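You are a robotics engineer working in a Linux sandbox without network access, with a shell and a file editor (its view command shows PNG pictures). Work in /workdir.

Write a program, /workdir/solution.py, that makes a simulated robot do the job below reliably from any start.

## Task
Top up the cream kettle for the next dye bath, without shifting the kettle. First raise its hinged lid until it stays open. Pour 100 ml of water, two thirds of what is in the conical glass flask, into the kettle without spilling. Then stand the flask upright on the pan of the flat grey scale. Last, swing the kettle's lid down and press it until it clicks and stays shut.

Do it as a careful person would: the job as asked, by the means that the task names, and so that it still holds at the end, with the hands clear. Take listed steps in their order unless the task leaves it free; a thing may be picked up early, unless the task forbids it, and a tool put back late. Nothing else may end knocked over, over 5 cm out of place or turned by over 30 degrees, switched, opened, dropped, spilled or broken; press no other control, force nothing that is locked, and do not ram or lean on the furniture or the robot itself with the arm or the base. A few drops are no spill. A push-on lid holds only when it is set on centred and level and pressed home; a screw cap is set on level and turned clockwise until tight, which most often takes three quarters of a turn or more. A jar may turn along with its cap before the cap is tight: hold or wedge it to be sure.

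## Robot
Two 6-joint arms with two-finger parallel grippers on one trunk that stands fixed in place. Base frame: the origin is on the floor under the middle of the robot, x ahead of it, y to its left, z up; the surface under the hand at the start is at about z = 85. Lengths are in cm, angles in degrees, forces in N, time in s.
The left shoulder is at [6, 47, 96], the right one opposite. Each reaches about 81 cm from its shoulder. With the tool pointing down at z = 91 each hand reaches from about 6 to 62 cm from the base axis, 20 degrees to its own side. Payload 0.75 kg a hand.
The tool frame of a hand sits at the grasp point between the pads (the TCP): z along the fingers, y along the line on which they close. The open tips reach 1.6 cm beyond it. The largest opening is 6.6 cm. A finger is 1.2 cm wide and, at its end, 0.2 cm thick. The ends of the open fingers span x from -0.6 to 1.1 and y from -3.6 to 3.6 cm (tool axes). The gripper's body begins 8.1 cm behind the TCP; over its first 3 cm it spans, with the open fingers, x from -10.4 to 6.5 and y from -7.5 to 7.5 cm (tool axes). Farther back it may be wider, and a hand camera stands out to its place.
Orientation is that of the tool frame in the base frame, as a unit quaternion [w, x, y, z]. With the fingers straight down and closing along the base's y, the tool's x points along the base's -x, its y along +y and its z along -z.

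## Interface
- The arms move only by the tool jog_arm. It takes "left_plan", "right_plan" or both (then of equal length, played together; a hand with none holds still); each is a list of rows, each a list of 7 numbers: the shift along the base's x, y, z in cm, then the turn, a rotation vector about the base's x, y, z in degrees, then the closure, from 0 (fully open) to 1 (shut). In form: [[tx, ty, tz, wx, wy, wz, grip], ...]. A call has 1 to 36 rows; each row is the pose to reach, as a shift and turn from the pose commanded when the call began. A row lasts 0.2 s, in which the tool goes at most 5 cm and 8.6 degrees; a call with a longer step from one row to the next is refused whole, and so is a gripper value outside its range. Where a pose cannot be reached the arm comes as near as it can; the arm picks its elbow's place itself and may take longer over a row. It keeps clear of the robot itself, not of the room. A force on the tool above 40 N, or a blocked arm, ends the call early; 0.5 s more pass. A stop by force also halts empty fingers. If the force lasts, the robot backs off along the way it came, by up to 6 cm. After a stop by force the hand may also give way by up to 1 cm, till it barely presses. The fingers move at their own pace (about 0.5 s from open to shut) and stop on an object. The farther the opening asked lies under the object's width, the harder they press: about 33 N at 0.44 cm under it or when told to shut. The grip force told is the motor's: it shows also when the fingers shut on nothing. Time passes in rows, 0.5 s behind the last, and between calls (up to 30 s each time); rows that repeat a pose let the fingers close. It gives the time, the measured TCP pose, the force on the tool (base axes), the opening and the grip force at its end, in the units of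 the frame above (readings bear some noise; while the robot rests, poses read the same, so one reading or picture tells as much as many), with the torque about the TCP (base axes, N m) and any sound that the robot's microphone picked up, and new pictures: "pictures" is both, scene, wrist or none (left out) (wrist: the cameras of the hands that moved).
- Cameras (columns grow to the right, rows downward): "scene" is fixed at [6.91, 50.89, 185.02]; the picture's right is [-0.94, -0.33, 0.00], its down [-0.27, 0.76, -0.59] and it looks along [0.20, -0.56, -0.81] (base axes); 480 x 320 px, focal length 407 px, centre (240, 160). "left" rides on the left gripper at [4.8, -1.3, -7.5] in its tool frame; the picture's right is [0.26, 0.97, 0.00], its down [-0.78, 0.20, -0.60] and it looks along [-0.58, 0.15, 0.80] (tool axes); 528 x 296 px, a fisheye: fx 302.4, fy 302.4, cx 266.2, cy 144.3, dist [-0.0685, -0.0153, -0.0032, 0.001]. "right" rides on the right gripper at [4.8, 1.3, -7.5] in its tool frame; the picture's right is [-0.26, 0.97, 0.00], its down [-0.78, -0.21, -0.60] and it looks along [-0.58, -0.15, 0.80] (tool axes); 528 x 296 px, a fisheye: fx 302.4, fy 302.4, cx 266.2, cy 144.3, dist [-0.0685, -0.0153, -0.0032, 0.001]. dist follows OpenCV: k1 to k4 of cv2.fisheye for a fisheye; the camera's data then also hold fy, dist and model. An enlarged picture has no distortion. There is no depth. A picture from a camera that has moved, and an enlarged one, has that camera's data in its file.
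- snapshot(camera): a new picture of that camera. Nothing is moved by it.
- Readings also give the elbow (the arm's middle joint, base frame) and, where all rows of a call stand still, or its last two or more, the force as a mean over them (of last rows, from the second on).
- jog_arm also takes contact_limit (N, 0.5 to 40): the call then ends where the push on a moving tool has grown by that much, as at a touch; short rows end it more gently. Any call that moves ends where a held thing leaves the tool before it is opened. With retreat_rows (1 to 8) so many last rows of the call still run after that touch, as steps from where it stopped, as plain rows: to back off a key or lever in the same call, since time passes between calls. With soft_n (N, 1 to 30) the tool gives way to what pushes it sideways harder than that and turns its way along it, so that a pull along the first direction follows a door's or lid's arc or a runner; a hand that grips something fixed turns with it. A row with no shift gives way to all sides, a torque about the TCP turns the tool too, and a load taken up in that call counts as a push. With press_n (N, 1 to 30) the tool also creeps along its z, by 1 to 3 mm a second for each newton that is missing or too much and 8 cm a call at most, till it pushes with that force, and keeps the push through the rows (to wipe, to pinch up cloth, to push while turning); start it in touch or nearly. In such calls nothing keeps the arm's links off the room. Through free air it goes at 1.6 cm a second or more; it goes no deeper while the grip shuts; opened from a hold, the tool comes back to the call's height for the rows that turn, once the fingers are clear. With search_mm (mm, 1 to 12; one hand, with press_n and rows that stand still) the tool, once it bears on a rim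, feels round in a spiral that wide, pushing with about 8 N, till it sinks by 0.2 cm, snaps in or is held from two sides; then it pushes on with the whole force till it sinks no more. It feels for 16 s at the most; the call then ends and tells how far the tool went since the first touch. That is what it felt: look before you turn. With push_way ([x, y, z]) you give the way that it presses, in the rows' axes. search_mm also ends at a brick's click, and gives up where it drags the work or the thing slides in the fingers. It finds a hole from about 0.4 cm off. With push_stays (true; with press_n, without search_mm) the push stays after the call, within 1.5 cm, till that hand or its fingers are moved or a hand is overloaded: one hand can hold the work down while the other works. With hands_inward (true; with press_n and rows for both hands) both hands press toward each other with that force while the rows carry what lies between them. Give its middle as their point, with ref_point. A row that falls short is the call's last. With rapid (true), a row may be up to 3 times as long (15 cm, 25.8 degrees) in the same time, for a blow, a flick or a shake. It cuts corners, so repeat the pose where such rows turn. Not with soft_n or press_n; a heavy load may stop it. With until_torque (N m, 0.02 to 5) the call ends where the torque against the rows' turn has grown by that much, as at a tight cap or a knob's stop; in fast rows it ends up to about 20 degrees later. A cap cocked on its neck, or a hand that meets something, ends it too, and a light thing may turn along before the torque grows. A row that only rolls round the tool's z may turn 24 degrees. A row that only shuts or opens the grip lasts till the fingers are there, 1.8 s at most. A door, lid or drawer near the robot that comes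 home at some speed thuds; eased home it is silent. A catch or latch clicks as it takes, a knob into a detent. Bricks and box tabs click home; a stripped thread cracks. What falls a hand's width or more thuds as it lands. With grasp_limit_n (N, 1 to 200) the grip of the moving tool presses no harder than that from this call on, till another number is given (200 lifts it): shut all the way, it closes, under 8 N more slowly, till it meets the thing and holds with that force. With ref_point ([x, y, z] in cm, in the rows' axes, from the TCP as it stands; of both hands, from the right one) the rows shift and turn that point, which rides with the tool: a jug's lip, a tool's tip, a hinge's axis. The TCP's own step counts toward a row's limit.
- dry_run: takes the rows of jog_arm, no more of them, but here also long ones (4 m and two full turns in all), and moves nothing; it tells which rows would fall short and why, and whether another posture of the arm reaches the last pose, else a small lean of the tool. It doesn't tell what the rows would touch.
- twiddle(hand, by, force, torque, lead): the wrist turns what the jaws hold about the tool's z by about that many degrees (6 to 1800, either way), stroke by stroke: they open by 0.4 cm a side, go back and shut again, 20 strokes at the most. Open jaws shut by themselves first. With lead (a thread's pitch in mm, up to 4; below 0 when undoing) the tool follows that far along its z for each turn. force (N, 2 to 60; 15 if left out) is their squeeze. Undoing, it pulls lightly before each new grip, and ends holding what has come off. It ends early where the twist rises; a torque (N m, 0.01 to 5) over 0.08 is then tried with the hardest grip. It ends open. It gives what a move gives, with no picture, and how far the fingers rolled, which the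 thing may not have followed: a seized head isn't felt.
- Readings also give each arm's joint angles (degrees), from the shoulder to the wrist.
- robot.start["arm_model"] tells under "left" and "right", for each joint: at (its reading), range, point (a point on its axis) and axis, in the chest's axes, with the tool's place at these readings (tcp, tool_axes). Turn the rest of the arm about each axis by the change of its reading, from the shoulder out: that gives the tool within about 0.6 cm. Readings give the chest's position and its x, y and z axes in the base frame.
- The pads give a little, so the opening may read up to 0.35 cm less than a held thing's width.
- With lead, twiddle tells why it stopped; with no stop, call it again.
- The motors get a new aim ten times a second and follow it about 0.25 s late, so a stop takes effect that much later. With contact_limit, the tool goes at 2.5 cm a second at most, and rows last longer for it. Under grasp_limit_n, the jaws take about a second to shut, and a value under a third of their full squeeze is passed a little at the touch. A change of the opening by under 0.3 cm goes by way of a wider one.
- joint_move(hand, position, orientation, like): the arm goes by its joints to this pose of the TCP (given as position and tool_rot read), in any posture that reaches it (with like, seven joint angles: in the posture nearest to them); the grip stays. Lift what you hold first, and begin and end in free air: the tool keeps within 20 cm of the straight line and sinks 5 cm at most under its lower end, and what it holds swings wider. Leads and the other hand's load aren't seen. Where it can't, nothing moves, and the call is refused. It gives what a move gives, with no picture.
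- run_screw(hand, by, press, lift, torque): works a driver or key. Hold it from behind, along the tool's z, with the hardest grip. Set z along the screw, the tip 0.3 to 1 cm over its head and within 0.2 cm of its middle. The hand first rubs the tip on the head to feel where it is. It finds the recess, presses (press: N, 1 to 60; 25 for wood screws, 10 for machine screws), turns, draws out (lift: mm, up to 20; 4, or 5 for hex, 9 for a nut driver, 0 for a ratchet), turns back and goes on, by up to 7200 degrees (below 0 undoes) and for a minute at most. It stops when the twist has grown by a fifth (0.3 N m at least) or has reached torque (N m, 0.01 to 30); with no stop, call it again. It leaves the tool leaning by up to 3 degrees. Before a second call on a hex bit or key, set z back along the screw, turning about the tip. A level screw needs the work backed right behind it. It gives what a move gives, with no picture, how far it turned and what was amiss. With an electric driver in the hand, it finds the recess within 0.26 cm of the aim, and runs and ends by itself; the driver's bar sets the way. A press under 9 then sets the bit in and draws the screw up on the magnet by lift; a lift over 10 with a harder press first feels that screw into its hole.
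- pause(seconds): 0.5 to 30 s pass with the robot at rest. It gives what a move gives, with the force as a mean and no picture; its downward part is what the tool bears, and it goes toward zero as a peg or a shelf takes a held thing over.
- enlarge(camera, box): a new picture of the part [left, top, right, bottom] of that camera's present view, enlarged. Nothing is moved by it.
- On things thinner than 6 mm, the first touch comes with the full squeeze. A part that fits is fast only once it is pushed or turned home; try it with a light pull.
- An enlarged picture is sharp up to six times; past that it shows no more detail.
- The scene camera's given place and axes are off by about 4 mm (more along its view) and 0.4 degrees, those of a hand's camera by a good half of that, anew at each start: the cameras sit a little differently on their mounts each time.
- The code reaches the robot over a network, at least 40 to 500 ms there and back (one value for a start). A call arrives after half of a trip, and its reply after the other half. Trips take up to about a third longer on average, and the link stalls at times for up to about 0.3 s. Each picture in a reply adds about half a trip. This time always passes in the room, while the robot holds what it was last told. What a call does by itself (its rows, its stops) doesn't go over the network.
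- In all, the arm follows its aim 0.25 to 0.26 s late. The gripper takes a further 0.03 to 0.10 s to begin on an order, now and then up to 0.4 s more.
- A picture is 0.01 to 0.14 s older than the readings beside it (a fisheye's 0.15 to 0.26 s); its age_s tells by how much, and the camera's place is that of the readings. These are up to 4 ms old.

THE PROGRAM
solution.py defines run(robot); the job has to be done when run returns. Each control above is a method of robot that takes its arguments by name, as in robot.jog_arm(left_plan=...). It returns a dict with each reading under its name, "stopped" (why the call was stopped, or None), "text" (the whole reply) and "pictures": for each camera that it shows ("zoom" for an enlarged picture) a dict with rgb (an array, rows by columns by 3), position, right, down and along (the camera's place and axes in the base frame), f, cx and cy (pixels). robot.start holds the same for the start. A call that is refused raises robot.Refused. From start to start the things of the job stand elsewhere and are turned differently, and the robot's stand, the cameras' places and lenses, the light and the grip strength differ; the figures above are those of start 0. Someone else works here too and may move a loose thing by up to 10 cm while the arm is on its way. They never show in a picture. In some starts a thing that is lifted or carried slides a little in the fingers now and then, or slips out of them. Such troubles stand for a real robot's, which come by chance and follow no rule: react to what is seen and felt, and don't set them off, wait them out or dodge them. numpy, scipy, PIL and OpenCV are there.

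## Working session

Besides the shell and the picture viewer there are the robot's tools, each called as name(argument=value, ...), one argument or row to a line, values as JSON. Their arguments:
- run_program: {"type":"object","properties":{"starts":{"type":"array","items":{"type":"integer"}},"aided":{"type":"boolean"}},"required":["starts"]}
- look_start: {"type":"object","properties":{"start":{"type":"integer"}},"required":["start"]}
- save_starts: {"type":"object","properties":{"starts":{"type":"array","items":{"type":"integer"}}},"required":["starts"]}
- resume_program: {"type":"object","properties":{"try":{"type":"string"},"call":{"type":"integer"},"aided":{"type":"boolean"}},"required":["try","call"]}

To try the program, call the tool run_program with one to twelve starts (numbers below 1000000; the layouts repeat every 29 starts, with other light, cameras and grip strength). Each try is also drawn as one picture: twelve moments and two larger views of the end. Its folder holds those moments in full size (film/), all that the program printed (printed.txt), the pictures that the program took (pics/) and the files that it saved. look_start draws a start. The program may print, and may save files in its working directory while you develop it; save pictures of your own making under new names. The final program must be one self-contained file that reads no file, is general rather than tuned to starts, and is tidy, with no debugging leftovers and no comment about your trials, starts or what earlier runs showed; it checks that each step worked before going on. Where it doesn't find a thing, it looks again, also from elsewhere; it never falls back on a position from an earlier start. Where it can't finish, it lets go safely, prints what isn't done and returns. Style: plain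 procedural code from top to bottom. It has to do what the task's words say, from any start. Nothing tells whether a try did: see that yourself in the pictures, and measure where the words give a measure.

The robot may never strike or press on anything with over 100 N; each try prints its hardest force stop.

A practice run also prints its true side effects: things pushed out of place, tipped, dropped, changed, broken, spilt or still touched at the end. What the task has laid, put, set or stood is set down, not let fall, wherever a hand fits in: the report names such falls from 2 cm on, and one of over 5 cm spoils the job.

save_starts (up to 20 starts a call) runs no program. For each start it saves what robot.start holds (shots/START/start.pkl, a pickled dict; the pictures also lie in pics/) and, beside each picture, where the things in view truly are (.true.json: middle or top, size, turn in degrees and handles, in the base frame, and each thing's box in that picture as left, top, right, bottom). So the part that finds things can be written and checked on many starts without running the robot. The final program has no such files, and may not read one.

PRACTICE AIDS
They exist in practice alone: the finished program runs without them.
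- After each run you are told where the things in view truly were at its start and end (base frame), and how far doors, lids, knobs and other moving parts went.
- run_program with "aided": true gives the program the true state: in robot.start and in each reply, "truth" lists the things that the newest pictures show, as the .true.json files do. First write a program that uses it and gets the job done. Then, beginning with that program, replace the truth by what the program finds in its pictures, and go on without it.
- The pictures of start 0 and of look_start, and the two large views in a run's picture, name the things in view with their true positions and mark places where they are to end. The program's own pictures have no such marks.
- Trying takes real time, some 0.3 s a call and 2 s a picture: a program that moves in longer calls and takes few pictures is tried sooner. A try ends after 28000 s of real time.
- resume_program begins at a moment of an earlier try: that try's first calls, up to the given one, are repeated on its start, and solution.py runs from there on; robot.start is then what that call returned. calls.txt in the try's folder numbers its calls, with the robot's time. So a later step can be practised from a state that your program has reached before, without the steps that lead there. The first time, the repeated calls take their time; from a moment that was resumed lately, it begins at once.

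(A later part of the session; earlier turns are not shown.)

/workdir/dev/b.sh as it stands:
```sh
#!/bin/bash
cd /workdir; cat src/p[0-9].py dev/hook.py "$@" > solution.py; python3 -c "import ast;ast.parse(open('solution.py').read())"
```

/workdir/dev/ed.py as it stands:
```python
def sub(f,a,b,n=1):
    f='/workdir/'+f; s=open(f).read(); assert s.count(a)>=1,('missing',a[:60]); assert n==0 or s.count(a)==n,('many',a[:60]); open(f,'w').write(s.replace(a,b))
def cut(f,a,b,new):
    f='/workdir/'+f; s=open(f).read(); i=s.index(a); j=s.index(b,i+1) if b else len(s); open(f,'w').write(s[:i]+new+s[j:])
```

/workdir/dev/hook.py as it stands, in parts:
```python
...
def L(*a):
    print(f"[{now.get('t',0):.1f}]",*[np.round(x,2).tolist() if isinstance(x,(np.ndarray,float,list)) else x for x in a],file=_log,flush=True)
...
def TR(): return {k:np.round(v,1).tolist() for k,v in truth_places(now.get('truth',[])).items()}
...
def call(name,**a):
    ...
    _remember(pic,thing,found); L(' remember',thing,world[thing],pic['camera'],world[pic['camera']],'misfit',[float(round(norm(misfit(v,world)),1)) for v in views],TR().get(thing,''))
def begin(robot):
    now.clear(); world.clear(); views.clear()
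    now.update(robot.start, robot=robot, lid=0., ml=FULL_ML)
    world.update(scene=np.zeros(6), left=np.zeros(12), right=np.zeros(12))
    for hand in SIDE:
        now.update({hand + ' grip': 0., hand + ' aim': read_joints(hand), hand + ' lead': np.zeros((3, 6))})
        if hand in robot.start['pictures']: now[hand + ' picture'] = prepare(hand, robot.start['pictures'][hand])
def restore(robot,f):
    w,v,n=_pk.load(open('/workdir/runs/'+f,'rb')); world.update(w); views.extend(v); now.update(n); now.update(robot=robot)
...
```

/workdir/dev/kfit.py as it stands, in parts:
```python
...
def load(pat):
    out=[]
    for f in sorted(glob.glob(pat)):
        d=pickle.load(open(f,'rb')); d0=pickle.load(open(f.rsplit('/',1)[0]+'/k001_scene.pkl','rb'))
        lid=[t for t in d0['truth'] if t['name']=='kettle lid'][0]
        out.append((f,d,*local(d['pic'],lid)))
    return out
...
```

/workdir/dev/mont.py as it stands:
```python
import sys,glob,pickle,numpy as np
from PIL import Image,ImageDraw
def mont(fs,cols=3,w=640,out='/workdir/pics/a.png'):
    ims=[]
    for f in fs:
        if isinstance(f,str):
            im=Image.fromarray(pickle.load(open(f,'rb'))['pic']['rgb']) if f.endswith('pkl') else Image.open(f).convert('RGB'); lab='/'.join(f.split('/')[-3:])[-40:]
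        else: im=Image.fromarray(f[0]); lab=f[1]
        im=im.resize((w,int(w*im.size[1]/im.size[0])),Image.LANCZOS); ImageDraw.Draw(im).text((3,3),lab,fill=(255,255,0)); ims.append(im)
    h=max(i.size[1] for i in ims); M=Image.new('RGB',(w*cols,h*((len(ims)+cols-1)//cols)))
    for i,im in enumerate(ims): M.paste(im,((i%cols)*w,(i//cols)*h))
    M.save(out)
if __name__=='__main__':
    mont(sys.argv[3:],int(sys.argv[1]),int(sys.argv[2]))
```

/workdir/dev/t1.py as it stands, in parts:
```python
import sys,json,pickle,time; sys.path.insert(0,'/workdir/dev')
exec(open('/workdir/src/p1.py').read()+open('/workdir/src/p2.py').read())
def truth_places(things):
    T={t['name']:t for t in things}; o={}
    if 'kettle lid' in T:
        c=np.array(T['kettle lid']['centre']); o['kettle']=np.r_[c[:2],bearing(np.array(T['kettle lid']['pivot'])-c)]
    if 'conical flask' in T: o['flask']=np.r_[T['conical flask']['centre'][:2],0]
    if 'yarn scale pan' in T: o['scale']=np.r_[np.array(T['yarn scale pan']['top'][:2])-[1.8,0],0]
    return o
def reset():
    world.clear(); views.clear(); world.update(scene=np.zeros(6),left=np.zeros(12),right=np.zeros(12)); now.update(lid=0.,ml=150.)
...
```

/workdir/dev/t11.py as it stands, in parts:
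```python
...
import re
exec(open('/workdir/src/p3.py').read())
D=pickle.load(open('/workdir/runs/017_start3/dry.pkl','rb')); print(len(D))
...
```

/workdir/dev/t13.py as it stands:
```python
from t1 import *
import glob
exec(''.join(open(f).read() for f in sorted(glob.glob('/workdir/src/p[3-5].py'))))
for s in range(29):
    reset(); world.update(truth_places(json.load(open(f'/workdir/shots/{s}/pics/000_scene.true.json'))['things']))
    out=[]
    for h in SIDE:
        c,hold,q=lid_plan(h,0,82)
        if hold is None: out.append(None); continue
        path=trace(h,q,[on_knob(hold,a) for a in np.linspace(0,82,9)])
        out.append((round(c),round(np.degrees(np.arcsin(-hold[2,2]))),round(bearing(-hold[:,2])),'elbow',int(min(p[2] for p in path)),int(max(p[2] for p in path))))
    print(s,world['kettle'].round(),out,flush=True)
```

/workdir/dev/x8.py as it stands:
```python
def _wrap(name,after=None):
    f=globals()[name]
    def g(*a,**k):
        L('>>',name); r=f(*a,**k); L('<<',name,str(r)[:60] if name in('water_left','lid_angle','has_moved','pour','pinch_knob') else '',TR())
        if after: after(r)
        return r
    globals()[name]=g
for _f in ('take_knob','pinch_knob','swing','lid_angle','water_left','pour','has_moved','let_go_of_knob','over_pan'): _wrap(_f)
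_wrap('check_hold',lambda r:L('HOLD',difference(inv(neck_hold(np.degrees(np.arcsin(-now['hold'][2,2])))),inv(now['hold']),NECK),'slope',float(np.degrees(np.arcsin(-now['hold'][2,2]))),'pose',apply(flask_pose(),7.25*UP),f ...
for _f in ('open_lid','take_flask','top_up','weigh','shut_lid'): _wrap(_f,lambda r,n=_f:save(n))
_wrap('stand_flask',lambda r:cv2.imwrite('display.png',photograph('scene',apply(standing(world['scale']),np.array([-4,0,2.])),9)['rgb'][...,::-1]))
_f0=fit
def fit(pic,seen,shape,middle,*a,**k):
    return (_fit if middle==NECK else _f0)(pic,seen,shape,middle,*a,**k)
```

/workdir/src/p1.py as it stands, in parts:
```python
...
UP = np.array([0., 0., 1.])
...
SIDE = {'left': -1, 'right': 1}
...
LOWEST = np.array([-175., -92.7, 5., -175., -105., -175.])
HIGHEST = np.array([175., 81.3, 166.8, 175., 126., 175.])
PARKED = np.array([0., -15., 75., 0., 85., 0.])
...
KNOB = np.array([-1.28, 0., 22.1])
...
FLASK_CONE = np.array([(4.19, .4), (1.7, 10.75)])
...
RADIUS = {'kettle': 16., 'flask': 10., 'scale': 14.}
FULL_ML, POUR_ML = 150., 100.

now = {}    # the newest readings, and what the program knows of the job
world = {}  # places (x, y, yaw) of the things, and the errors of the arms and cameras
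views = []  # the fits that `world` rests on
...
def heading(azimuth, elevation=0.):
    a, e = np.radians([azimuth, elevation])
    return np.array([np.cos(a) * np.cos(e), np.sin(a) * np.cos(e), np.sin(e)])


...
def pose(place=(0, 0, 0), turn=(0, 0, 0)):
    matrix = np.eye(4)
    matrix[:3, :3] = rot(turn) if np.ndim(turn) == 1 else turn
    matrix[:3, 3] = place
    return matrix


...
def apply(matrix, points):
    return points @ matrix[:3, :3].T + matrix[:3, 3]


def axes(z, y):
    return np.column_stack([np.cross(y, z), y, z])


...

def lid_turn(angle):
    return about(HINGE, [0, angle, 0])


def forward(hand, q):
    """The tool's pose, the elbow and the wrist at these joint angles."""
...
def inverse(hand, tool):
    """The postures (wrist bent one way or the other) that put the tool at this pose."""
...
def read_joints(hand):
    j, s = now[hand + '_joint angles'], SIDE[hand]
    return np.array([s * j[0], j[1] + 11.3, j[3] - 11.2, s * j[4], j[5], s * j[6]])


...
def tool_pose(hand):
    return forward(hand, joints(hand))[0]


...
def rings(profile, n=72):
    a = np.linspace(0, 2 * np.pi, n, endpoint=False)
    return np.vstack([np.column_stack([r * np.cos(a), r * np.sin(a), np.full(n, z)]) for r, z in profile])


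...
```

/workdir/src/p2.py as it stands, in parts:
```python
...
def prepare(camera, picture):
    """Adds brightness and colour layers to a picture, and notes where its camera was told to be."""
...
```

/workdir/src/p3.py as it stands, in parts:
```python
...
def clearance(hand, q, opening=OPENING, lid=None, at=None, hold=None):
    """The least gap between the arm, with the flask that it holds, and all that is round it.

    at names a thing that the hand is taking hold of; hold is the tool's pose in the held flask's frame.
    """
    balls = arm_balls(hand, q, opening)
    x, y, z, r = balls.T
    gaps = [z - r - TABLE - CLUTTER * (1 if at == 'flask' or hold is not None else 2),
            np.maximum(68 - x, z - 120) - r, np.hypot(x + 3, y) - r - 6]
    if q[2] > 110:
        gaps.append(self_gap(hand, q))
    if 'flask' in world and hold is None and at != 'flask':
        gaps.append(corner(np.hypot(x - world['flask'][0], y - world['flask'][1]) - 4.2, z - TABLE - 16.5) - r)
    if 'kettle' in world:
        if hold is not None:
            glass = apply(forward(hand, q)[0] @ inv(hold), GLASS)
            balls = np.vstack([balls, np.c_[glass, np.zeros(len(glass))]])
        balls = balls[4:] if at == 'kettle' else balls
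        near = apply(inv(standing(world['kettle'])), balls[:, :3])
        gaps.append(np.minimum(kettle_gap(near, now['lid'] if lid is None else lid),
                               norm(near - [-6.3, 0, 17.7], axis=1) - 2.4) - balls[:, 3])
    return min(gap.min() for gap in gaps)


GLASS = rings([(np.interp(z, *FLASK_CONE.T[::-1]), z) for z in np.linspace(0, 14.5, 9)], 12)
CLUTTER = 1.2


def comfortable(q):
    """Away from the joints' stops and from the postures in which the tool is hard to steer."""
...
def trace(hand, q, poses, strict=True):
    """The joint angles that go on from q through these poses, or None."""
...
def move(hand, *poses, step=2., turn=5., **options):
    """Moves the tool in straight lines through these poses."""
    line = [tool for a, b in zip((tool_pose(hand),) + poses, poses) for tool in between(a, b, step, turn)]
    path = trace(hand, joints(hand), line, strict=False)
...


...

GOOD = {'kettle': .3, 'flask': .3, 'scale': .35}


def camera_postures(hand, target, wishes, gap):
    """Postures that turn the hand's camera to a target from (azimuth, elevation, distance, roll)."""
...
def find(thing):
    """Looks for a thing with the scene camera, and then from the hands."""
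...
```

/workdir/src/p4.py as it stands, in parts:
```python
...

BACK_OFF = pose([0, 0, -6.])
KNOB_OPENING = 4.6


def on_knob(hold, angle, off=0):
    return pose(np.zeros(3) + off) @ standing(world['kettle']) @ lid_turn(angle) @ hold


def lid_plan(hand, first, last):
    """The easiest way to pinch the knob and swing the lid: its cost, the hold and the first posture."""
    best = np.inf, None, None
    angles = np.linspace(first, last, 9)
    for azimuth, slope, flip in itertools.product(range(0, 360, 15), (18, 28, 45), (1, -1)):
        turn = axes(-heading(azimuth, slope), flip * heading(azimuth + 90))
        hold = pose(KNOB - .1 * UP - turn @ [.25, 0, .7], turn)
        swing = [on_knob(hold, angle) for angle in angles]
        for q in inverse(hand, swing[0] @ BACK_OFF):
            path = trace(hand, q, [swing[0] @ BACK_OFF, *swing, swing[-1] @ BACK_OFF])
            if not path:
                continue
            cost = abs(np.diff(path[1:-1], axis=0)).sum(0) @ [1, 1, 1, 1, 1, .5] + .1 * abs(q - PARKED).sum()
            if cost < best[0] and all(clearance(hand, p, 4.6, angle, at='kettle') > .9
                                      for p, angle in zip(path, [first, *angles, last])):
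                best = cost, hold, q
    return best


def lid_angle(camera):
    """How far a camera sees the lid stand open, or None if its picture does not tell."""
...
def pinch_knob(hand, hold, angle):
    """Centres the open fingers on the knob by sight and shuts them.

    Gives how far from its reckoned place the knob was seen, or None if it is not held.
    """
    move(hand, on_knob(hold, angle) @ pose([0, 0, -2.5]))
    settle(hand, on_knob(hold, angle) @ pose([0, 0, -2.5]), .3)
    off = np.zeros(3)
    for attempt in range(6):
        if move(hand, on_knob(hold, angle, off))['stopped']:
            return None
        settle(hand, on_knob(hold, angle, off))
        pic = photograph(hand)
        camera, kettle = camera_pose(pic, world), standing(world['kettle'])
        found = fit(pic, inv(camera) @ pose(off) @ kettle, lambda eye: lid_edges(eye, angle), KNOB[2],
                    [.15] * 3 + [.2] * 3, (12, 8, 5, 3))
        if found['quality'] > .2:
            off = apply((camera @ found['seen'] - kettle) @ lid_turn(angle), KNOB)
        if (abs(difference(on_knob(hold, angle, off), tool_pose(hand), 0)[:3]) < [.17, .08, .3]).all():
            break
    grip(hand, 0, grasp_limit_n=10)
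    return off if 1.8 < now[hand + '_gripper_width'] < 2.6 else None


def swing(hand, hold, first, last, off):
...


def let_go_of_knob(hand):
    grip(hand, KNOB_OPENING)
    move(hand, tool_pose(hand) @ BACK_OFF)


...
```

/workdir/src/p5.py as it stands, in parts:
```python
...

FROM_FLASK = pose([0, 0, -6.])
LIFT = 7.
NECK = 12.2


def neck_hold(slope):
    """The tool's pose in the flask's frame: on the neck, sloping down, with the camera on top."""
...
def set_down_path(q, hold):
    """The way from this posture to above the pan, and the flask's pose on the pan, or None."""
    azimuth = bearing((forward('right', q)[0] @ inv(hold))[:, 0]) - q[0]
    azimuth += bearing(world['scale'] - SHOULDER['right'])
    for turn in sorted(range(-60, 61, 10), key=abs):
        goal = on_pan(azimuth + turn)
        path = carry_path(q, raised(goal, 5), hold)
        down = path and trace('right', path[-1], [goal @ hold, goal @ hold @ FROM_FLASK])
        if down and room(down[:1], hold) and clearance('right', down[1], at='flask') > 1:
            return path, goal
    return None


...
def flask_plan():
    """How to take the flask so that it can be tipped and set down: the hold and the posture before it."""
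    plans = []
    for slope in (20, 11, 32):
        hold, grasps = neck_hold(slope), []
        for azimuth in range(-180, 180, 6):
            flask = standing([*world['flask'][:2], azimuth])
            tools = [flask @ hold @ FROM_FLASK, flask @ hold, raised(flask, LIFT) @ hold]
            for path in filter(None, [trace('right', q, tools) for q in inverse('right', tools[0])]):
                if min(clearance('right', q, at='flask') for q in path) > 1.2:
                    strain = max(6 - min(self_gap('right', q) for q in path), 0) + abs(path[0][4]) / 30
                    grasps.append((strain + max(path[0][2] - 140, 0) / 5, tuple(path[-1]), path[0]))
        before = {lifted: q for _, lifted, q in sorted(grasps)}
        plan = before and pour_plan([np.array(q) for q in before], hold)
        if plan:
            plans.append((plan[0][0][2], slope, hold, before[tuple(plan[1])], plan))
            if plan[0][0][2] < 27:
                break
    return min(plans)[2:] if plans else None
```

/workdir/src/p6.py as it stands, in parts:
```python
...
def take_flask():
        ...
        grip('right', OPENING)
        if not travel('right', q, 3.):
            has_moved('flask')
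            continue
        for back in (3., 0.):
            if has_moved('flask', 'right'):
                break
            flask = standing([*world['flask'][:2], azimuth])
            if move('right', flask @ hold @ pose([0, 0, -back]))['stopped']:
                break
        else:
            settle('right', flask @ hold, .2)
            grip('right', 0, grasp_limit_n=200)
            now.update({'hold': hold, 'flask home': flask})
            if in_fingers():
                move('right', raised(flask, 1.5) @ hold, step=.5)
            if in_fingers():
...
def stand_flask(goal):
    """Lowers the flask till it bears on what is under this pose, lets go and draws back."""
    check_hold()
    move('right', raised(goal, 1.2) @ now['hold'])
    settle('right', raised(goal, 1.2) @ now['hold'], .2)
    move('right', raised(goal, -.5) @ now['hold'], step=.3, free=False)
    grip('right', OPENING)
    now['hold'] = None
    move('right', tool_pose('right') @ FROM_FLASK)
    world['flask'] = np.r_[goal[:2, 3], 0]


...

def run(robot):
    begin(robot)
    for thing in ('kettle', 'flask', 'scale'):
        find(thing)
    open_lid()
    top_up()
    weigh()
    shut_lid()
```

```bash
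cd /workdir/dev && cat > t14.py <<'E'
from t1 import *
import glob
exec(''.join(open(f).read() for f in sorted(glob.glob('/workdir/src/p[3-5].py'))))
s=int(sys.argv[1])
reset(); world.update(truth_places(json.load(open(f'/workdir/shots/{s}/pics/000_scene.true.json'))['things']))
angles=np.linspace(0,82,12)
for hand in SIDE:
  for az,slope,flip in itertools.product(range(-180,180,10),(12,18,28,40,55),(1,-1)):
    turn = axes(-heading(az, slope), flip * heading(az + 90))
    hold = pose(KNOB - .1 * UP - turn @ [.25, 0, .7], turn)
    sw=[on_knob(hold,a) for a in angles]
    for q in inverse(hand,sw[0]):
        p=trace(hand,q,sw,strict=False)
        if not p: continue
        p=np.array(p); cl=min(clearance(hand,x,4.6,a,at='kettle') for x,a in zip(p,angles))
        if cl>0 and (p>LOWEST).all() and (p<HIGHEST).all(): print(hand,az,slope,flip,'cl',round(cl,1),'elbow',p[:,2].min().round(),'q4',p[:,4].round().astype(int).tolist()[::2],'q3',p[[0,-1],3].round(),'q5',p[[0,-1],5].round())
E
python3 t14.py 2
```

```text
left -70 12 1 cl 0.9 elbow 14.0 q4 [102, 106, 108, 107, 105, 101] q3 [ 76. 108.] q5 [ 78. 173.]
right -80 12 1 cl 0.9 elbow 30.0 q4 [32, 27, 23, 21, 22, 27] q3 [ -67. -140.] q5 [-109.   41.]
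right -80 12 -1 cl 1.4 elbow 28.0 q4 [-33, -27, -23, -20, -22, -26] q3 [114.  39.] q5 [-111.   42.]
right -80 18 1 cl 1.3 elbow 21.0 q4 [38, 29, 21, 14, 14, 20] q3 [ -50. -154.] q5 [-126.   54.]
right -80 18 -1 cl 1.7 elbow 18.0 q4 [-39, -30, -21, -14, -14, -20] q3 [132.  25.] q5 [-129.   55.]
right -70 12 1 cl 0.9 elbow 39.0 q4 [18, 13, 14, 20, 28, 36] q3 [ -64. -156.] q5 [-113.   54.]
right -70 12 -1 cl 1.4 elbow 37.0 q4 [-19, -13, -13, -19, -27, -36] q3 [119.  23.] q5 [-117.   55.]
right -70 18 1 cl 1.2 elbow 32.0 q4 [25, 15, 7, 12, 21, 31] q3 [ -40. -168.] q5 [-137.   64.]
right -70 18 -1 cl 1.7 elbow 30.0 q4 [-26, -15, -7, -11, -21, -31] q3 [142.  11.] q5 [-139.   65.]
right -50 12 1 cl 0.8 elbow 41.0 q4 [-12, -15, -25, -36, -46, -55] q3 [-124.    7.] q5 [ -57. -117.]
right -50 12 -1 cl 0.8 elbow 40.0 q4 [-13, -15, -24, -35, -46, -55] q3 [-128.    6.] q5 [127.  63.]
right -50 18 1 cl 0.7 elbow 34.0 q4 [-21, -15, -21, -31, -42, -52] q3 [-151.   -2.] q5 [ -31. -111.]
right -50 18 -1 cl 0.6 elbow 32.0 q4 [-22, -15, -20, -31, -42, -52] q3 [-153.   -2.] q5 [151.  69.]
right -50 28 1 cl 0.5 elbow 13.0 q4 [43, 27, 22, 27, 37, 48] q3 [ 13. 163.] q5 [166.  80.]
right -50 28 1 cl 0.5 elbow 13.0 q4 [-43, -27, -22, -27, -37, -48] q3 [-167.  -17.] q5 [ -14. -100.]
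```

```bash
cd /workdir/runs/022_start12 && ls | head -100 | tr '\n' ' '; grep -n -A70 '>> pinch_knob' log.txt | cut -c1-230 | head -100
```

```text
calls.txt f001_scene.jpg f002_scene.jpg f003_scene.jpg f004_scene.jpg f005_right.jpg f006_scene.jpg f007_right.jpg f008_scene.jpg f009_right.jpg f010_scene.jpg f011_right.jpg f012_right.jpg f013_right.jpg f014_right.jpg f015_right.jpg f016_right.jpg f017_right.jpg f018_right.jpg f019_scene.jpg f020_scene.jpg f021_right.jpg f022_scene.jpg f023_right.jpg f024_right.jpg f025_right.jpg f026_scene.jpg f027_scene.jpg f028_scene.jpg film film.png k001_scene.pkl k002_scene.pkl k003_scene.pkl k004_scene.pkl k005_scene.pkl k006_scene.pkl k010_scene.pkl k011_right.pkl k015_scene.pkl k016_right.pkl k021_scene.pkl k022_right.pkl k028_scene.pkl k029_right.pkl k036_right.pkl k042_right.pkl k047_right.pkl k052_right.pkl k054_right.pkl k059_right.pkl k061_right.pkl k067_scene.pkl k075_scene.pkl k076_right.pkl k082_scene.pkl k083_right.pkl k090_right.pkl k092_right.pkl k097_right.pkl k098_scene.pkl k100_scene.pkl k101_right.pkl k103_scene.pkl k104_right.pkl lag.txt log.txt pics printed.txt solution.py state_open_lid.pkl state_take_flask.pkl 54:[39.5] >> pinch_knob
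55-[41.2]  call 37 jog_arm right 2 q [83, 51, 41, -66, 52, -104] F [-4.6, -25.6, -4.1] w 4.59 0.1  
56-[41.2]   drive miss [-0.16, 0.02, 0.03, 0.12, -0.29, 0.23] dq [-3.0, 4.8, -6.4, 1.7, -2.7, -3.0] lag [-0.19, -0.27, -1.36, 0.08, -0.2, -0.51]
57-[42.4]  call 38 jog_arm right 2 q [81, 56, 34, -65, 52, -108] F [-5.6, -27.6, -5.0] w 4.59 0.1  
58-[42.4]   drive miss [-0.1, 0.06, 0.0, -0.1, 0.06, 0.05] dq [-1.9, 4.6, -6.8, 1.5, -0.8, -3.3] lag [-0.21, -0.17, -1.85, 0.43, -0.16, -1.03]
59-[43.4]  call 39 jog_arm right 1 q [81, 56, 33, -64, 52, -108] F [-4.5, -30.3, -5.5] w 4.59 0.0  
60-[43.4]   drive miss [0.05, -0.2, 0.08, 0.26, 0.14, 0.17] dq [0.0, 0.6, -1.3, 0.5, -0.1, -0.7] lag [-0.21, -0.63, -1.03, 0.28, -0.06, -0.85]
61-[44.3]  call 40 jog_arm right 1 q [81, 56, 34, -64, 52, -108] F [5.7, 32.7, 1.8] w 4.59 0.0  
62-[44.3]   drive miss [0.2, 0.16, -0.11, -0.33, 0.12, 0.54] dq [0.0, -0.7, 0.9, -0.3, 0.5, 0.7] lag [-0.21, -3.24, 0.05, -0.18, 0.02, -0.24]
63-[45.3]  call 41 jog_arm right 1 q [81, 56, 33, -64, 52, -109] F [-4.6, -26.4, -4.0] w 4.59 0.0  
64-[45.3]   drive miss [0.07, -0.07, -0.05, 0.15, -0.22, -0.2] dq [0.0, 0.3, -0.5, 0.7, -0.3, -1.3] lag [-0.21, -0.69, -0.62, -0.27, -0.22, -0.07]
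65-[45.3]  fit 13 right 22.1 q 0.56
66-[46.7]  call 43 jog_arm right 1 q [81, 56, 33, -64, 52, -108] F [6.3, 33.2, 2.8] w 4.59 0.1  
67-[46.7]   drive miss [-0.12, -0.49, -0.19, 0.47, -0.1, -0.01] dq [0.5, -0.1, 0.4, -0.4, 0.0, 0.8] lag [-0.13, -3.65, 0.77, -0.55, -0.22, 0.1]
68-[47.7]  call 44 jog_arm right 1 q [81, 55, 34, -64, 52, -108] F [5.1, 34.1, 2.7] w 4.59 0.0  
69-[47.7]   drive miss [0.09, 0.04, -0.14, -0.06, -0.0, -0.18] dq [-0.3, -0.7, 1.0, -0.4, 0.1, 0.2] lag [-0.28, -3.36, 0.5, -0.52, -0.32, 0.25]
70-[48.7]  call 45 jog_arm right 1 q [81, 55, 34, -65, 52, -107] F [-4.4, -24.4, -3.4] w 4.59 0.1  
71-[48.7]   drive miss [0.09, 0.15, 0.06, -0.09, 0.25, -0.1] dq [-0.2, 0.1, 0.1, -0.4, -0.3, 0.4] lag [-0.15, -0.5, -1.0, -0.12, -0.06, -0.01]
72-[49.7]  call 46 jog_arm right 1 q [81, 55, 34, -65, 52, -107] F [-4.5, -28.2, -4.9] w 4.59 0.1  
73-[49.7]   drive miss [0.05, 0.13, 0.09, -0.09, 0.25, -0.0] dq [0.0, 0.1, -0.1, 0.0, 0.0, 0.1] lag [-0.01, -0.42, -1.27, 0.16, 0.18, -0.43]
74-[49.7]  fit 14 right 22.1 q 0.56
75-[51.1]  call 48 jog_arm right 1 q [81, 56, 34, -64, 52, -108] F [-3.7, -30.0, -5.4] w 4.59 0.1  
76-[51.1]   drive miss [0.13, 0.09, 0.07, -0.03, -0.02, 0.28] dq [0.0, 0.1, -0.6, 0.7, 0.2, -0.5] lag [0.13, -0.45, -1.0, -0.07, 0.19, -0.35]
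77-[52.0]  call 49 jog_arm right 1 q [81, 56, 35, -65, 52, -107] F [2.1, 7.5, 4.6] w 4.59 0.0  
78-[52.0]   drive miss [-0.51, 0.12, 0.19, -0.37, -0.29, -0.38] dq [0.1, 0.1, 0.9, -0.5, 0.1, 0.4] lag [0.17, -0.55, -0.13, -0.25, 0.09, -0.34]
79-[53.2]  call 50 jog_arm right 2 q [81, 55, 34, -64, 52, -108] F [-1.2, -1.6, -7.1] w 4.59 0.1  
80-[53.2]   drive miss [0.3, 0.03, -0.23, 0.14, 0.05, -0.04] dq [0.1, -0.6, -0.4, 0.4, -0.1, -0.6] lag [0.07, -2.89, -1.23, -0.19, -0.05, -0.08]
81-[54.2]  call 51 jog_arm right 1 q [81, 56, 33, -64, 52, -108] F [-3.8, -26.6, -4.1] w 4.59 0.1  
82-[54.2]   drive miss [0.3, -0.13, -0.11, 0.18, 0.13, 0.08] dq [0.0, 0.6, -1.0, 0.2, 0.1, -0.3] lag [0.07, -0.57, -0.47, -0.57, -0.15, 0.23]
83-[54.2]  fit 15 right 22.1 q 0.59
84-[55.6]  call 53 jog_arm right 1 q [81, 56, 34, -65, 52, -108] F [3.6, 23.1, -0.5] w 4.59 0.1  
85-[55.6]   drive miss [-0.08, -0.03, 0.03, -0.11, 0.01, -0.21] dq [0.0, 0.1, 0.7, -0.5, 0.0, 0.6] lag [0.07, -3.08, 0.05, -0.51, -0.19, 0.39]
86-[55.6]  fit 16 right 22.1 q 0.57
87-[57.0]  call 55 jog_arm right 1 q [81, 56, 34, -64, 52, -108] F [4.2, 20.8, -1.8] w 4.59 0.0  
88-[57.0]   drive miss [-0.19, -0.06, 0.03, -0.01, -0.24, 0.1] dq [0.0, -0.1, 0.0, 0.4, 0.0, 0.0] lag [0.07, -3.23, 0.12, -0.41, -0.26, 0.39]
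89-[58.0]  call 56 jog_arm right 1 q [81, 56, 34, -65, 52, -108] F [3.7, 20.0, -1.2] w 4.59 0.2  
90-[58.0]   drive miss [0.0, -0.11, -0.09, 0.04, 0.14, 0.01] dq [0.1, -0.1, 0.0, -0.4, 0.0, 0.1] lag [-0.03, -3.28, 0.19, -0.33, -0.33, 0.29]
91-[58.9]  call 57 jog_arm right 1 q [81, 55, 34, -65, 52, -107] F [1.5, 19.0, -1.7] w 4.59 0.3  
92-[58.9]   drive miss [0.09, 0.02, -0.08, 0.03, 0.29, 0.01] dq [-0.1, -0.3, 0.5, -0.3, -0.2, 0.3] lag [-0.2, -2.98, -0.24, 0.08, -0.2, -0.53]
93-[59.9]  call 58 jog_arm right 1 q [81, 56, 34, -64, 52, -108] F [-3.5, -28.8, -4.0] w 4.59 0.0  
94-[59.9]   drive miss [-0.33, 0.11, 0.15, -0.31, -0.3, -0.71] dq [-0.1, 0.4, -0.2, 0.5, 0.3, -0.9] lag [-0.1, -0.72, -0.7, 0.06, 0.02, -0.07]
95-[59.9]  fit 17 right 22.1 q 0.56
96-[61.3]  call 60 jog_arm right 1 q [81, 56, 34, -64, 52, -108] F [-0.8, -1.5, -7.8] w 4.59 0.1  
97-[61.3]   drive miss [0.08, 0.03, 0.04, -0.09, 0.04, 0.16] dq [0.0, 0.0, -0.5, 0.0, -0.1, 0.5] lag [-0.1, -3.42, -0.35, -0.41, -0.31, 0.45]
98-[61.3]  fit 18 right 22.1 q 0.56
99-[64.7]  call 62 jog_arm right 3 q [81, 55, 34, -65, 52, -107] F [3.5, 27.4, 0.6] w 2.19 9.9  
100-[64.7] << pinch_knob [-0.15178176 -0.12788418  0.1439021 ] {'lid': 0.6, 'kettle': [31.9, 16.5, -74.0], 'flask': [34.0, -38.5, 92.2, 0.0], 'scale': [44.0, -15.0, 0.0]}
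101-[64.7] << take_knob  {'lid': 0.6, 'kettle': [31.9, 16.5, -74.0], 'flask': [34.0, -38.5, 92.2, 0.0], 'scale': [44.0, -15.0, 0.0]}
102-[64.7] >> swing
103-[70.8]  call 63 jog_arm right 27 q [76, 37, 75, -123, 50, 23] F [5.8, 21.0, -3.5] w 2.16 8.4  
104-[70.8]   drive miss [-0.07, 0.26, 0.07, -0.45, -0.07, 0.37] dq [-5.1, -18.2, 41.4, -58.2, -1.6, 129.9] lag [-0.15, -3.1, -0.07, -0.8, 0.28, 0.29]
105-[70.8] << swing  {'lid': 74.0, 'kettle': [31.9, 16.5, -74.0], 'flask': [34.0, -38.5, 92.2, 0.0], 'scale': [44.0, -15.0, 0.0]}
106-[70.8] >> let_go_of_knob
107-[72.8]  call 64 jog_arm right 3 q [76, 37, 75, -123, 50, 23] F [0.5, -2.7, -0.9] w 4.64 0.1  
108-[74.2]  call 65 jog_arm right 3 q [81, 31, 88, -122, 57, 26] F [3.9, 18.0, -2.0] w 4.64 0.1  
109-[74.2]   drive miss [0.01, -0.29, 0.17, 0.3, -0.08, 0.8] dq [5.1, -6.5, 12.5, 0.3, 7.3, 3.7] lag [0.29, -2.63, 0.22, 0.28, 0.28, -0.16]
110-[74.2] << let_go_of_knob  {'lid': 74.3, 'kettle': [31.9, 16.5, -74.0], 'flask': [34.0, -38.5, 92.2, 0.0], 'scale': [44.0, -15.0, 0.0]}
111-[76.0]  call 66 pause right 0 q [81, 31, 88, -122, 57, 26] F [3.8, 16.0, -2.5] w 4.64 0.2  
112-[76.0] >> lid_angle
113-[76.0]  fit 19 scene 14.0 q 0.61
114-[76.0] << lid_angle 77.0 {'lid': 74.3, 'kettle': [31.9, 16.5, -74.0], 'flask': [34.0, -38.5, 92.2, 0.0], 'scale': [44.0, -15.0, 0.0]}
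115-[78.4]  call 68 joint_move right 0 q [54, 15, 83, -80, 66, 16] F [-0.5, -0.2, -8.7] w 4.64 0.1  
116-[80.2]  call 69 joint_move right 0 q [26, 0, 79, -39, 75, 6] F [-0.3, -0.4, -9.9] w 4.64 0.1  
117-[81.9]  call 70 joint_move right 0 q [-1, -15, 75, 2, 84, -3] F [1.2, 2.4, -10.7] w 4.64 0.1  
118-[81.9] << open_lid  {'lid': 74.3, 'kettle': [31.9, 16.5, -74.0], 'flask': [34.0, -38.5, 92.2, 0.0], 'scale': [44.0, -15.0, 0.0]}
119-[81.9] SAVED open_lid after call 70
120-[81.9] >> top_up
121-[81.9] >> take_flask
122-[83.5]  call 71 joint_move right 0 q [1, 5, 73, 21, 91, -8] F [-12.9, 0.1, -12.6] w 4.64 0.1  
123-[84.8]  call 72 joint_move right 0 q [2, 25, 71, 40, 99, -11] F [-17.7, -0.6, -6.7] w 4.64 0.1  
124-[86.2]  call 73 joint_move right 0 q [4, 45, 70, 58, 106, -16] F [-19.4, -2.1, -0.3] w 4.64 0.0  
```

```bash
cd /workdir/dev && python3 - <<'E'
from ed import *
# constants to the top
sub('src/p3.py','''GLASS = rings([(np.interp(z, *FLASK_CONE.T[::-1]), z) for z in np.linspace(0, 14.5, 9)], 12)
CLUTTER = 1.2


''','')
sub('src/p3.py','''GOOD = {'kettle': .3, 'flask': .3, 'scale': .35}


''','')
sub('src/p3.py',"glass = apply(forward(hand, q)[0] @ inv(hold), GLASS)","glass = apply(forward(hand, q)[0] @ inv(hold), GLASS)")
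sub('src/p4.py','''BACK_OFF = pose([0, 0, -6.])
KNOB_OPENING = 4.6


''','')
sub('src/p5.py','''FROM_FLASK = pose([0, 0, -6.])
LIFT = 7.
NECK = 12.2


''','')
sub('src/p1.py','''FULL_ML, POUR_ML = 150., 100.
''','''GLASS = np.array([(r * np.cos(a), r * np.sin(a), z) for a in np.arange(12) * np.pi / 6
                  for z in np.linspace(0, 14.5, 9) for r in [np.interp(z, *FLASK_CONE.T[::-1])]])
GOOD = {'kettle': .3, 'flask': .3, 'scale': .35}  # the least quality of a fit that counts
CLUTTER = 1.2  # the height of small things that may lie on the bench

# The job.
FULL_ML, POUR_ML = 150., 100.
KNOB_OPENING = 4.6
NECK = 12.2  # the height at which the flask is held
LIFT = 7.
''')
sub('src/p1.py','''def lid_turn(angle):''','''def drawn_back(tool, by=6.):
    return tool @ pose([0, 0, -by])


def lid_turn(angle):''')
sub('src/p4.py','''        for q in inverse(hand, swing[0] @ BACK_OFF):
            path = trace(hand, q, [swing[0] @ BACK_OFF, *swing, swing[-1] @ BACK_OFF])''','''        for q in inverse(hand, drawn_back(swing[0])):
            path = trace(hand, q, [drawn_back(swing[0]), *swing, drawn_back(swing[-1])])''')
sub('src/p4.py','move(hand, tool_pose(hand) @ BACK_OFF)','move(hand, drawn_back(tool_pose(hand)))')
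sub('src/p4.py','on_knob(hold, angle) @ pose([0, 0, -2.5])','drawn_back(on_knob(hold, angle), 2.5)',0)
sub('src/p5.py','goal @ hold @ FROM_FLASK','drawn_back(goal @ hold)')
sub('src/p5.py','flask @ hold @ FROM_FLASK','drawn_back(flask @ hold)')
sub('src/p6.py',"move('right', tool_pose('right') @ FROM_FLASK)","move('right', drawn_back(tool_pose('right')))")
sub('src/p6.py',"flask @ hold @ pose([0, 0, -back])","drawn_back(flask @ hold, back)")
sub('src/p4.py',"itertools.product(range(0, 360, 15), (18, 28, 45), (1, -1))","itertools.product(range(0, 360, 10), (18, 13, 28, 45), (1, -1))")
sub('src/p4.py','''            cost = abs(np.diff(path[1:-1], axis=0)).sum(0) @ [1, 1, 1, 1, 1, .5] + .1 * abs(q - PARKED).sum()
''','''            cost = (abs(np.diff(path[1:-1], axis=0)).sum(0) @ [1, 1, 1, 1, 1, .5] + .1 * abs(q - PARKED).sum()
                    + 8 * max(18 - slope, 0) + 2 * max(45 - min(p[2] for p in path), 0))
''')
E
python3 t13.py
```

```text
0 [ 38.  15. 153.] [(157, 18, -80, 'elbow', 84, 113), (148, 18, 60, 'elbow', 45, 49)]
1 [35.  9. -7.] [(149, 18, 60, 'elbow', 61, 73), (148, 18, -70, 'elbow', 48, 62)]
2 [ 48.  14. -66.] [None, (341, 13, -80, 'elbow', 28, 59)]
3 [38. 12. 72.] [(207, 18, 110, 'elbow', 89, 109), None]
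4 [30.  3. -1.] [(142, 18, 60, 'elbow', 71, 80), (142, 18, -60, 'elbow', 63, 71)]
5 [30. 10. 10.] [(143, 18, 60, 'elbow', 93, 99), (209, 13, -70, 'elbow', 34, 55)]
6 [32.  6.  7.] [(142, 18, 60, 'elbow', 80, 87), (167, 18, -70, 'elbow', 40, 63)]
7 [39. 10. 72.] [(206, 18, 110, 'elbow', 85, 105), None]
8 [ 38.  10. -24.] [None, (143, 18, -60, 'elbow', 54, 56)]
9 [45. 10.  5.] [(154, 18, 70, 'elbow', 49, 71), None]
10 [32. 17. 32.] [(151, 18, 60, 'elbow', 114, 117), None]
11 [29.  5.  7.] [(143, 18, 60, 'elbow', 87, 93), (147, 18, -60, 'elbow', 50, 62)]
12 [ 32.  16. -74.] [(229, 13, -100, 'elbow', 61, 108), (255, 13, -70, 'elbow', 45, 73)]
13 [  38.   16. -137.] [(163, 18, -70, 'elbow', 117, 120), (321, 13, 60, 'elbow', 19, 53)]
14 [ 44.  16. 111.] [(176, 18, 80, 'elbow', 86, 115), None]
15 [ 42.  11. 124.] [(172, 18, 70, 'elbow', 73, 101), None]
16 [ 36.  12. -66.] [None, (248, 13, -90, 'elbow', 47, 78)]
17 [  34.   15. -157.] [(189, 18, -60, 'elbow', 122, 132), (253, 13, 70, 'elbow', 52, 76)]
18 [44.  8. 19.] [(139, 18, 60, 'elbow', 66, 74), None]
19 [ 45.  10. -92.] [(160, 18, -70, 'elbow', 48, 70), (261, 13, -60, 'elbow', 47, 69)]
20 [  38.   11. -125.] [(151, 18, -60, 'elbow', 95, 98), None]
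21 [  38.   15. -152.] [(184, 18, -60, 'elbow', 116, 125), (264, 13, 60, 'elbow', 47, 68)]
22 [ 33.  11. 106.] [(164, 18, 80, 'elbow', 88, 117), None]
23 [38.  3.  7.] [(142, 18, 60, 'elbow', 60, 69), (211, 13, -70, 'elbow', 34, 57)]
24 [33. 12. 88.] [(183, 18, 90, 'elbow', 96, 123), None]
25 [37. 14. -3.] [(148, 18, 70, 'elbow', 69, 87), (251, 13, -80, 'elbow', 20, 53)]
26 [32.  6. 71.] [(214, 18, 100, 'elbow', 89, 114), None]
27 [39. 13. 29.] [(145, 18, 60, 'elbow', 95, 99), None]
28 [34. 11. 21.] [(145, 18, 60, 'elbow', 97, 100), None]
```

```bash
cd /workdir && python3 dev/mont.py 3 600 runs/022_start12/f013_right.jpg runs/022_start12/f018_right.jpg runs/022_start12/f019_scene.jpg runs/022_start12/k067_scene.pkl; ls runs/022_start12/film; cat runs/022_start12/printed.txt | head
```

```text
00_0s.png
01_2s.png
02_14s.png
03_25s.png
04_36s.png
05_48s.png
06_65s.png
07_76s.png
08_87s.png
09_100s.png
10_124s.png
11_139s.png
Traceback (most recent call last):
  File "solution.py", line 1260, in run
    top_up()
    ~~~~~~^^
  File "solution.py", line 1324, in g
    L('>>',name); r=f(*a,**k); L('<<',name,str(r)[:60] if name in('water_left','lid_angle','has_moved','pour','pinch_knob') else '',TR())
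```

View /workdir/pics/a.png

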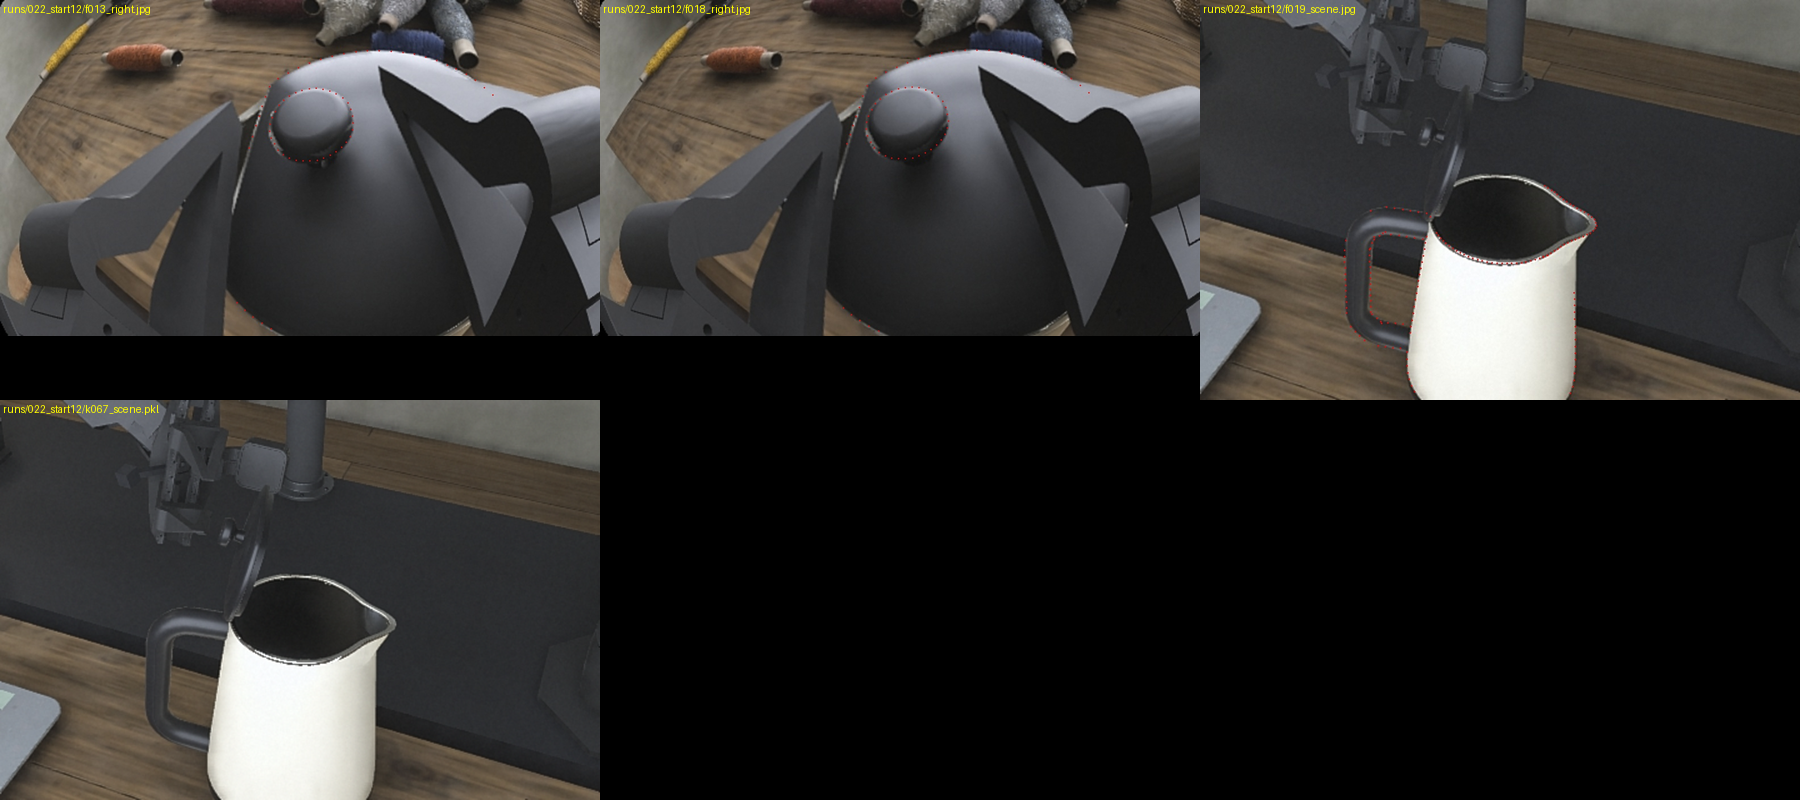

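```bash
cd /workdir/dev && python3 - <<'E'
from ed import *
cut('src/p6.py','def run(robot):',None,'')
s=open('/workdir/src/p6.py').read().rstrip()+'\n'; open('/workdir/src/p6.py','w').write(s)
open('/workdir/src/p7.py','w').write('''

# ----------------------------------------------------------------------------------- the job

def begin(robot):
    for store in (now, world, views):
        store.clear()
    now.update(robot.start, robot=robot, lid=0., ml=FULL_ML, hold=None)
    world.update(scene=np.zeros(6), left=np.zeros(12), right=np.zeros(12))
    for hand in SIDE:
        now.update({hand + ' grip': 0., hand + ' aim': read_joints(hand), hand + ' lead': np.zeros((3, 6))})
        now[hand + ' picture'] = prepare(hand, robot.start['pictures'][hand])


def find_things():
    for thing in ('kettle', 'flask', 'scale'):
        find(thing)


def let_go_safely():
    pass


def run(robot):
    begin(robot)
    steps = [('finding the things', find_things), ('raising the lid', open_lid), ('pouring 100 ml', top_up),
             ('standing the flask on the scale', weigh), ('shutting the lid', shut_lid)]
    for k, (_, step) in enumerate(steps):
        try:
            step()
        except (RuntimeError, robot.Refused) as trouble:
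            print(f'Stopped: {trouble}. Not done: ' + ', '.join(name for name, _ in steps[k:]) + '.')
            return let_go_safely()
    print(f'Done: about {FULL_ML - now["ml"]:.0f} ml poured, the flask on the scale, the lid shut.')
''')
cut('dev/hook.py','def begin(robot):','def restore','''def rebegin(robot):
    now.clear(); world.clear(); views.clear()
    now.update(robot.start, robot=robot, lid=0., ml=FULL_ML, hold=None)
    world.update(scene=np.zeros(6), left=np.zeros(12), right=np.zeros(12))
''')
E
cat > x9.py <<'E'
_swing=swing
def swing(hand,hold,first,last,off):
    r=_swing(hand,hold,first,last,off)
    call('pause',seconds=.5); now['lid']=float(last); L('HELD',last,lid_angle(hand),lid_angle('scene'),TR()); return r
_lg=let_go_of_knob
def let_go_of_knob(hand):
    _lg(hand); call('pause',seconds=.5); L('BACK',lid_angle(hand),lid_angle('scene'),TR())
def top_up(): pass
def weigh(): pass
E
./b.sh dev/x8.py dev/x9.py
```

```text
(no output)
```

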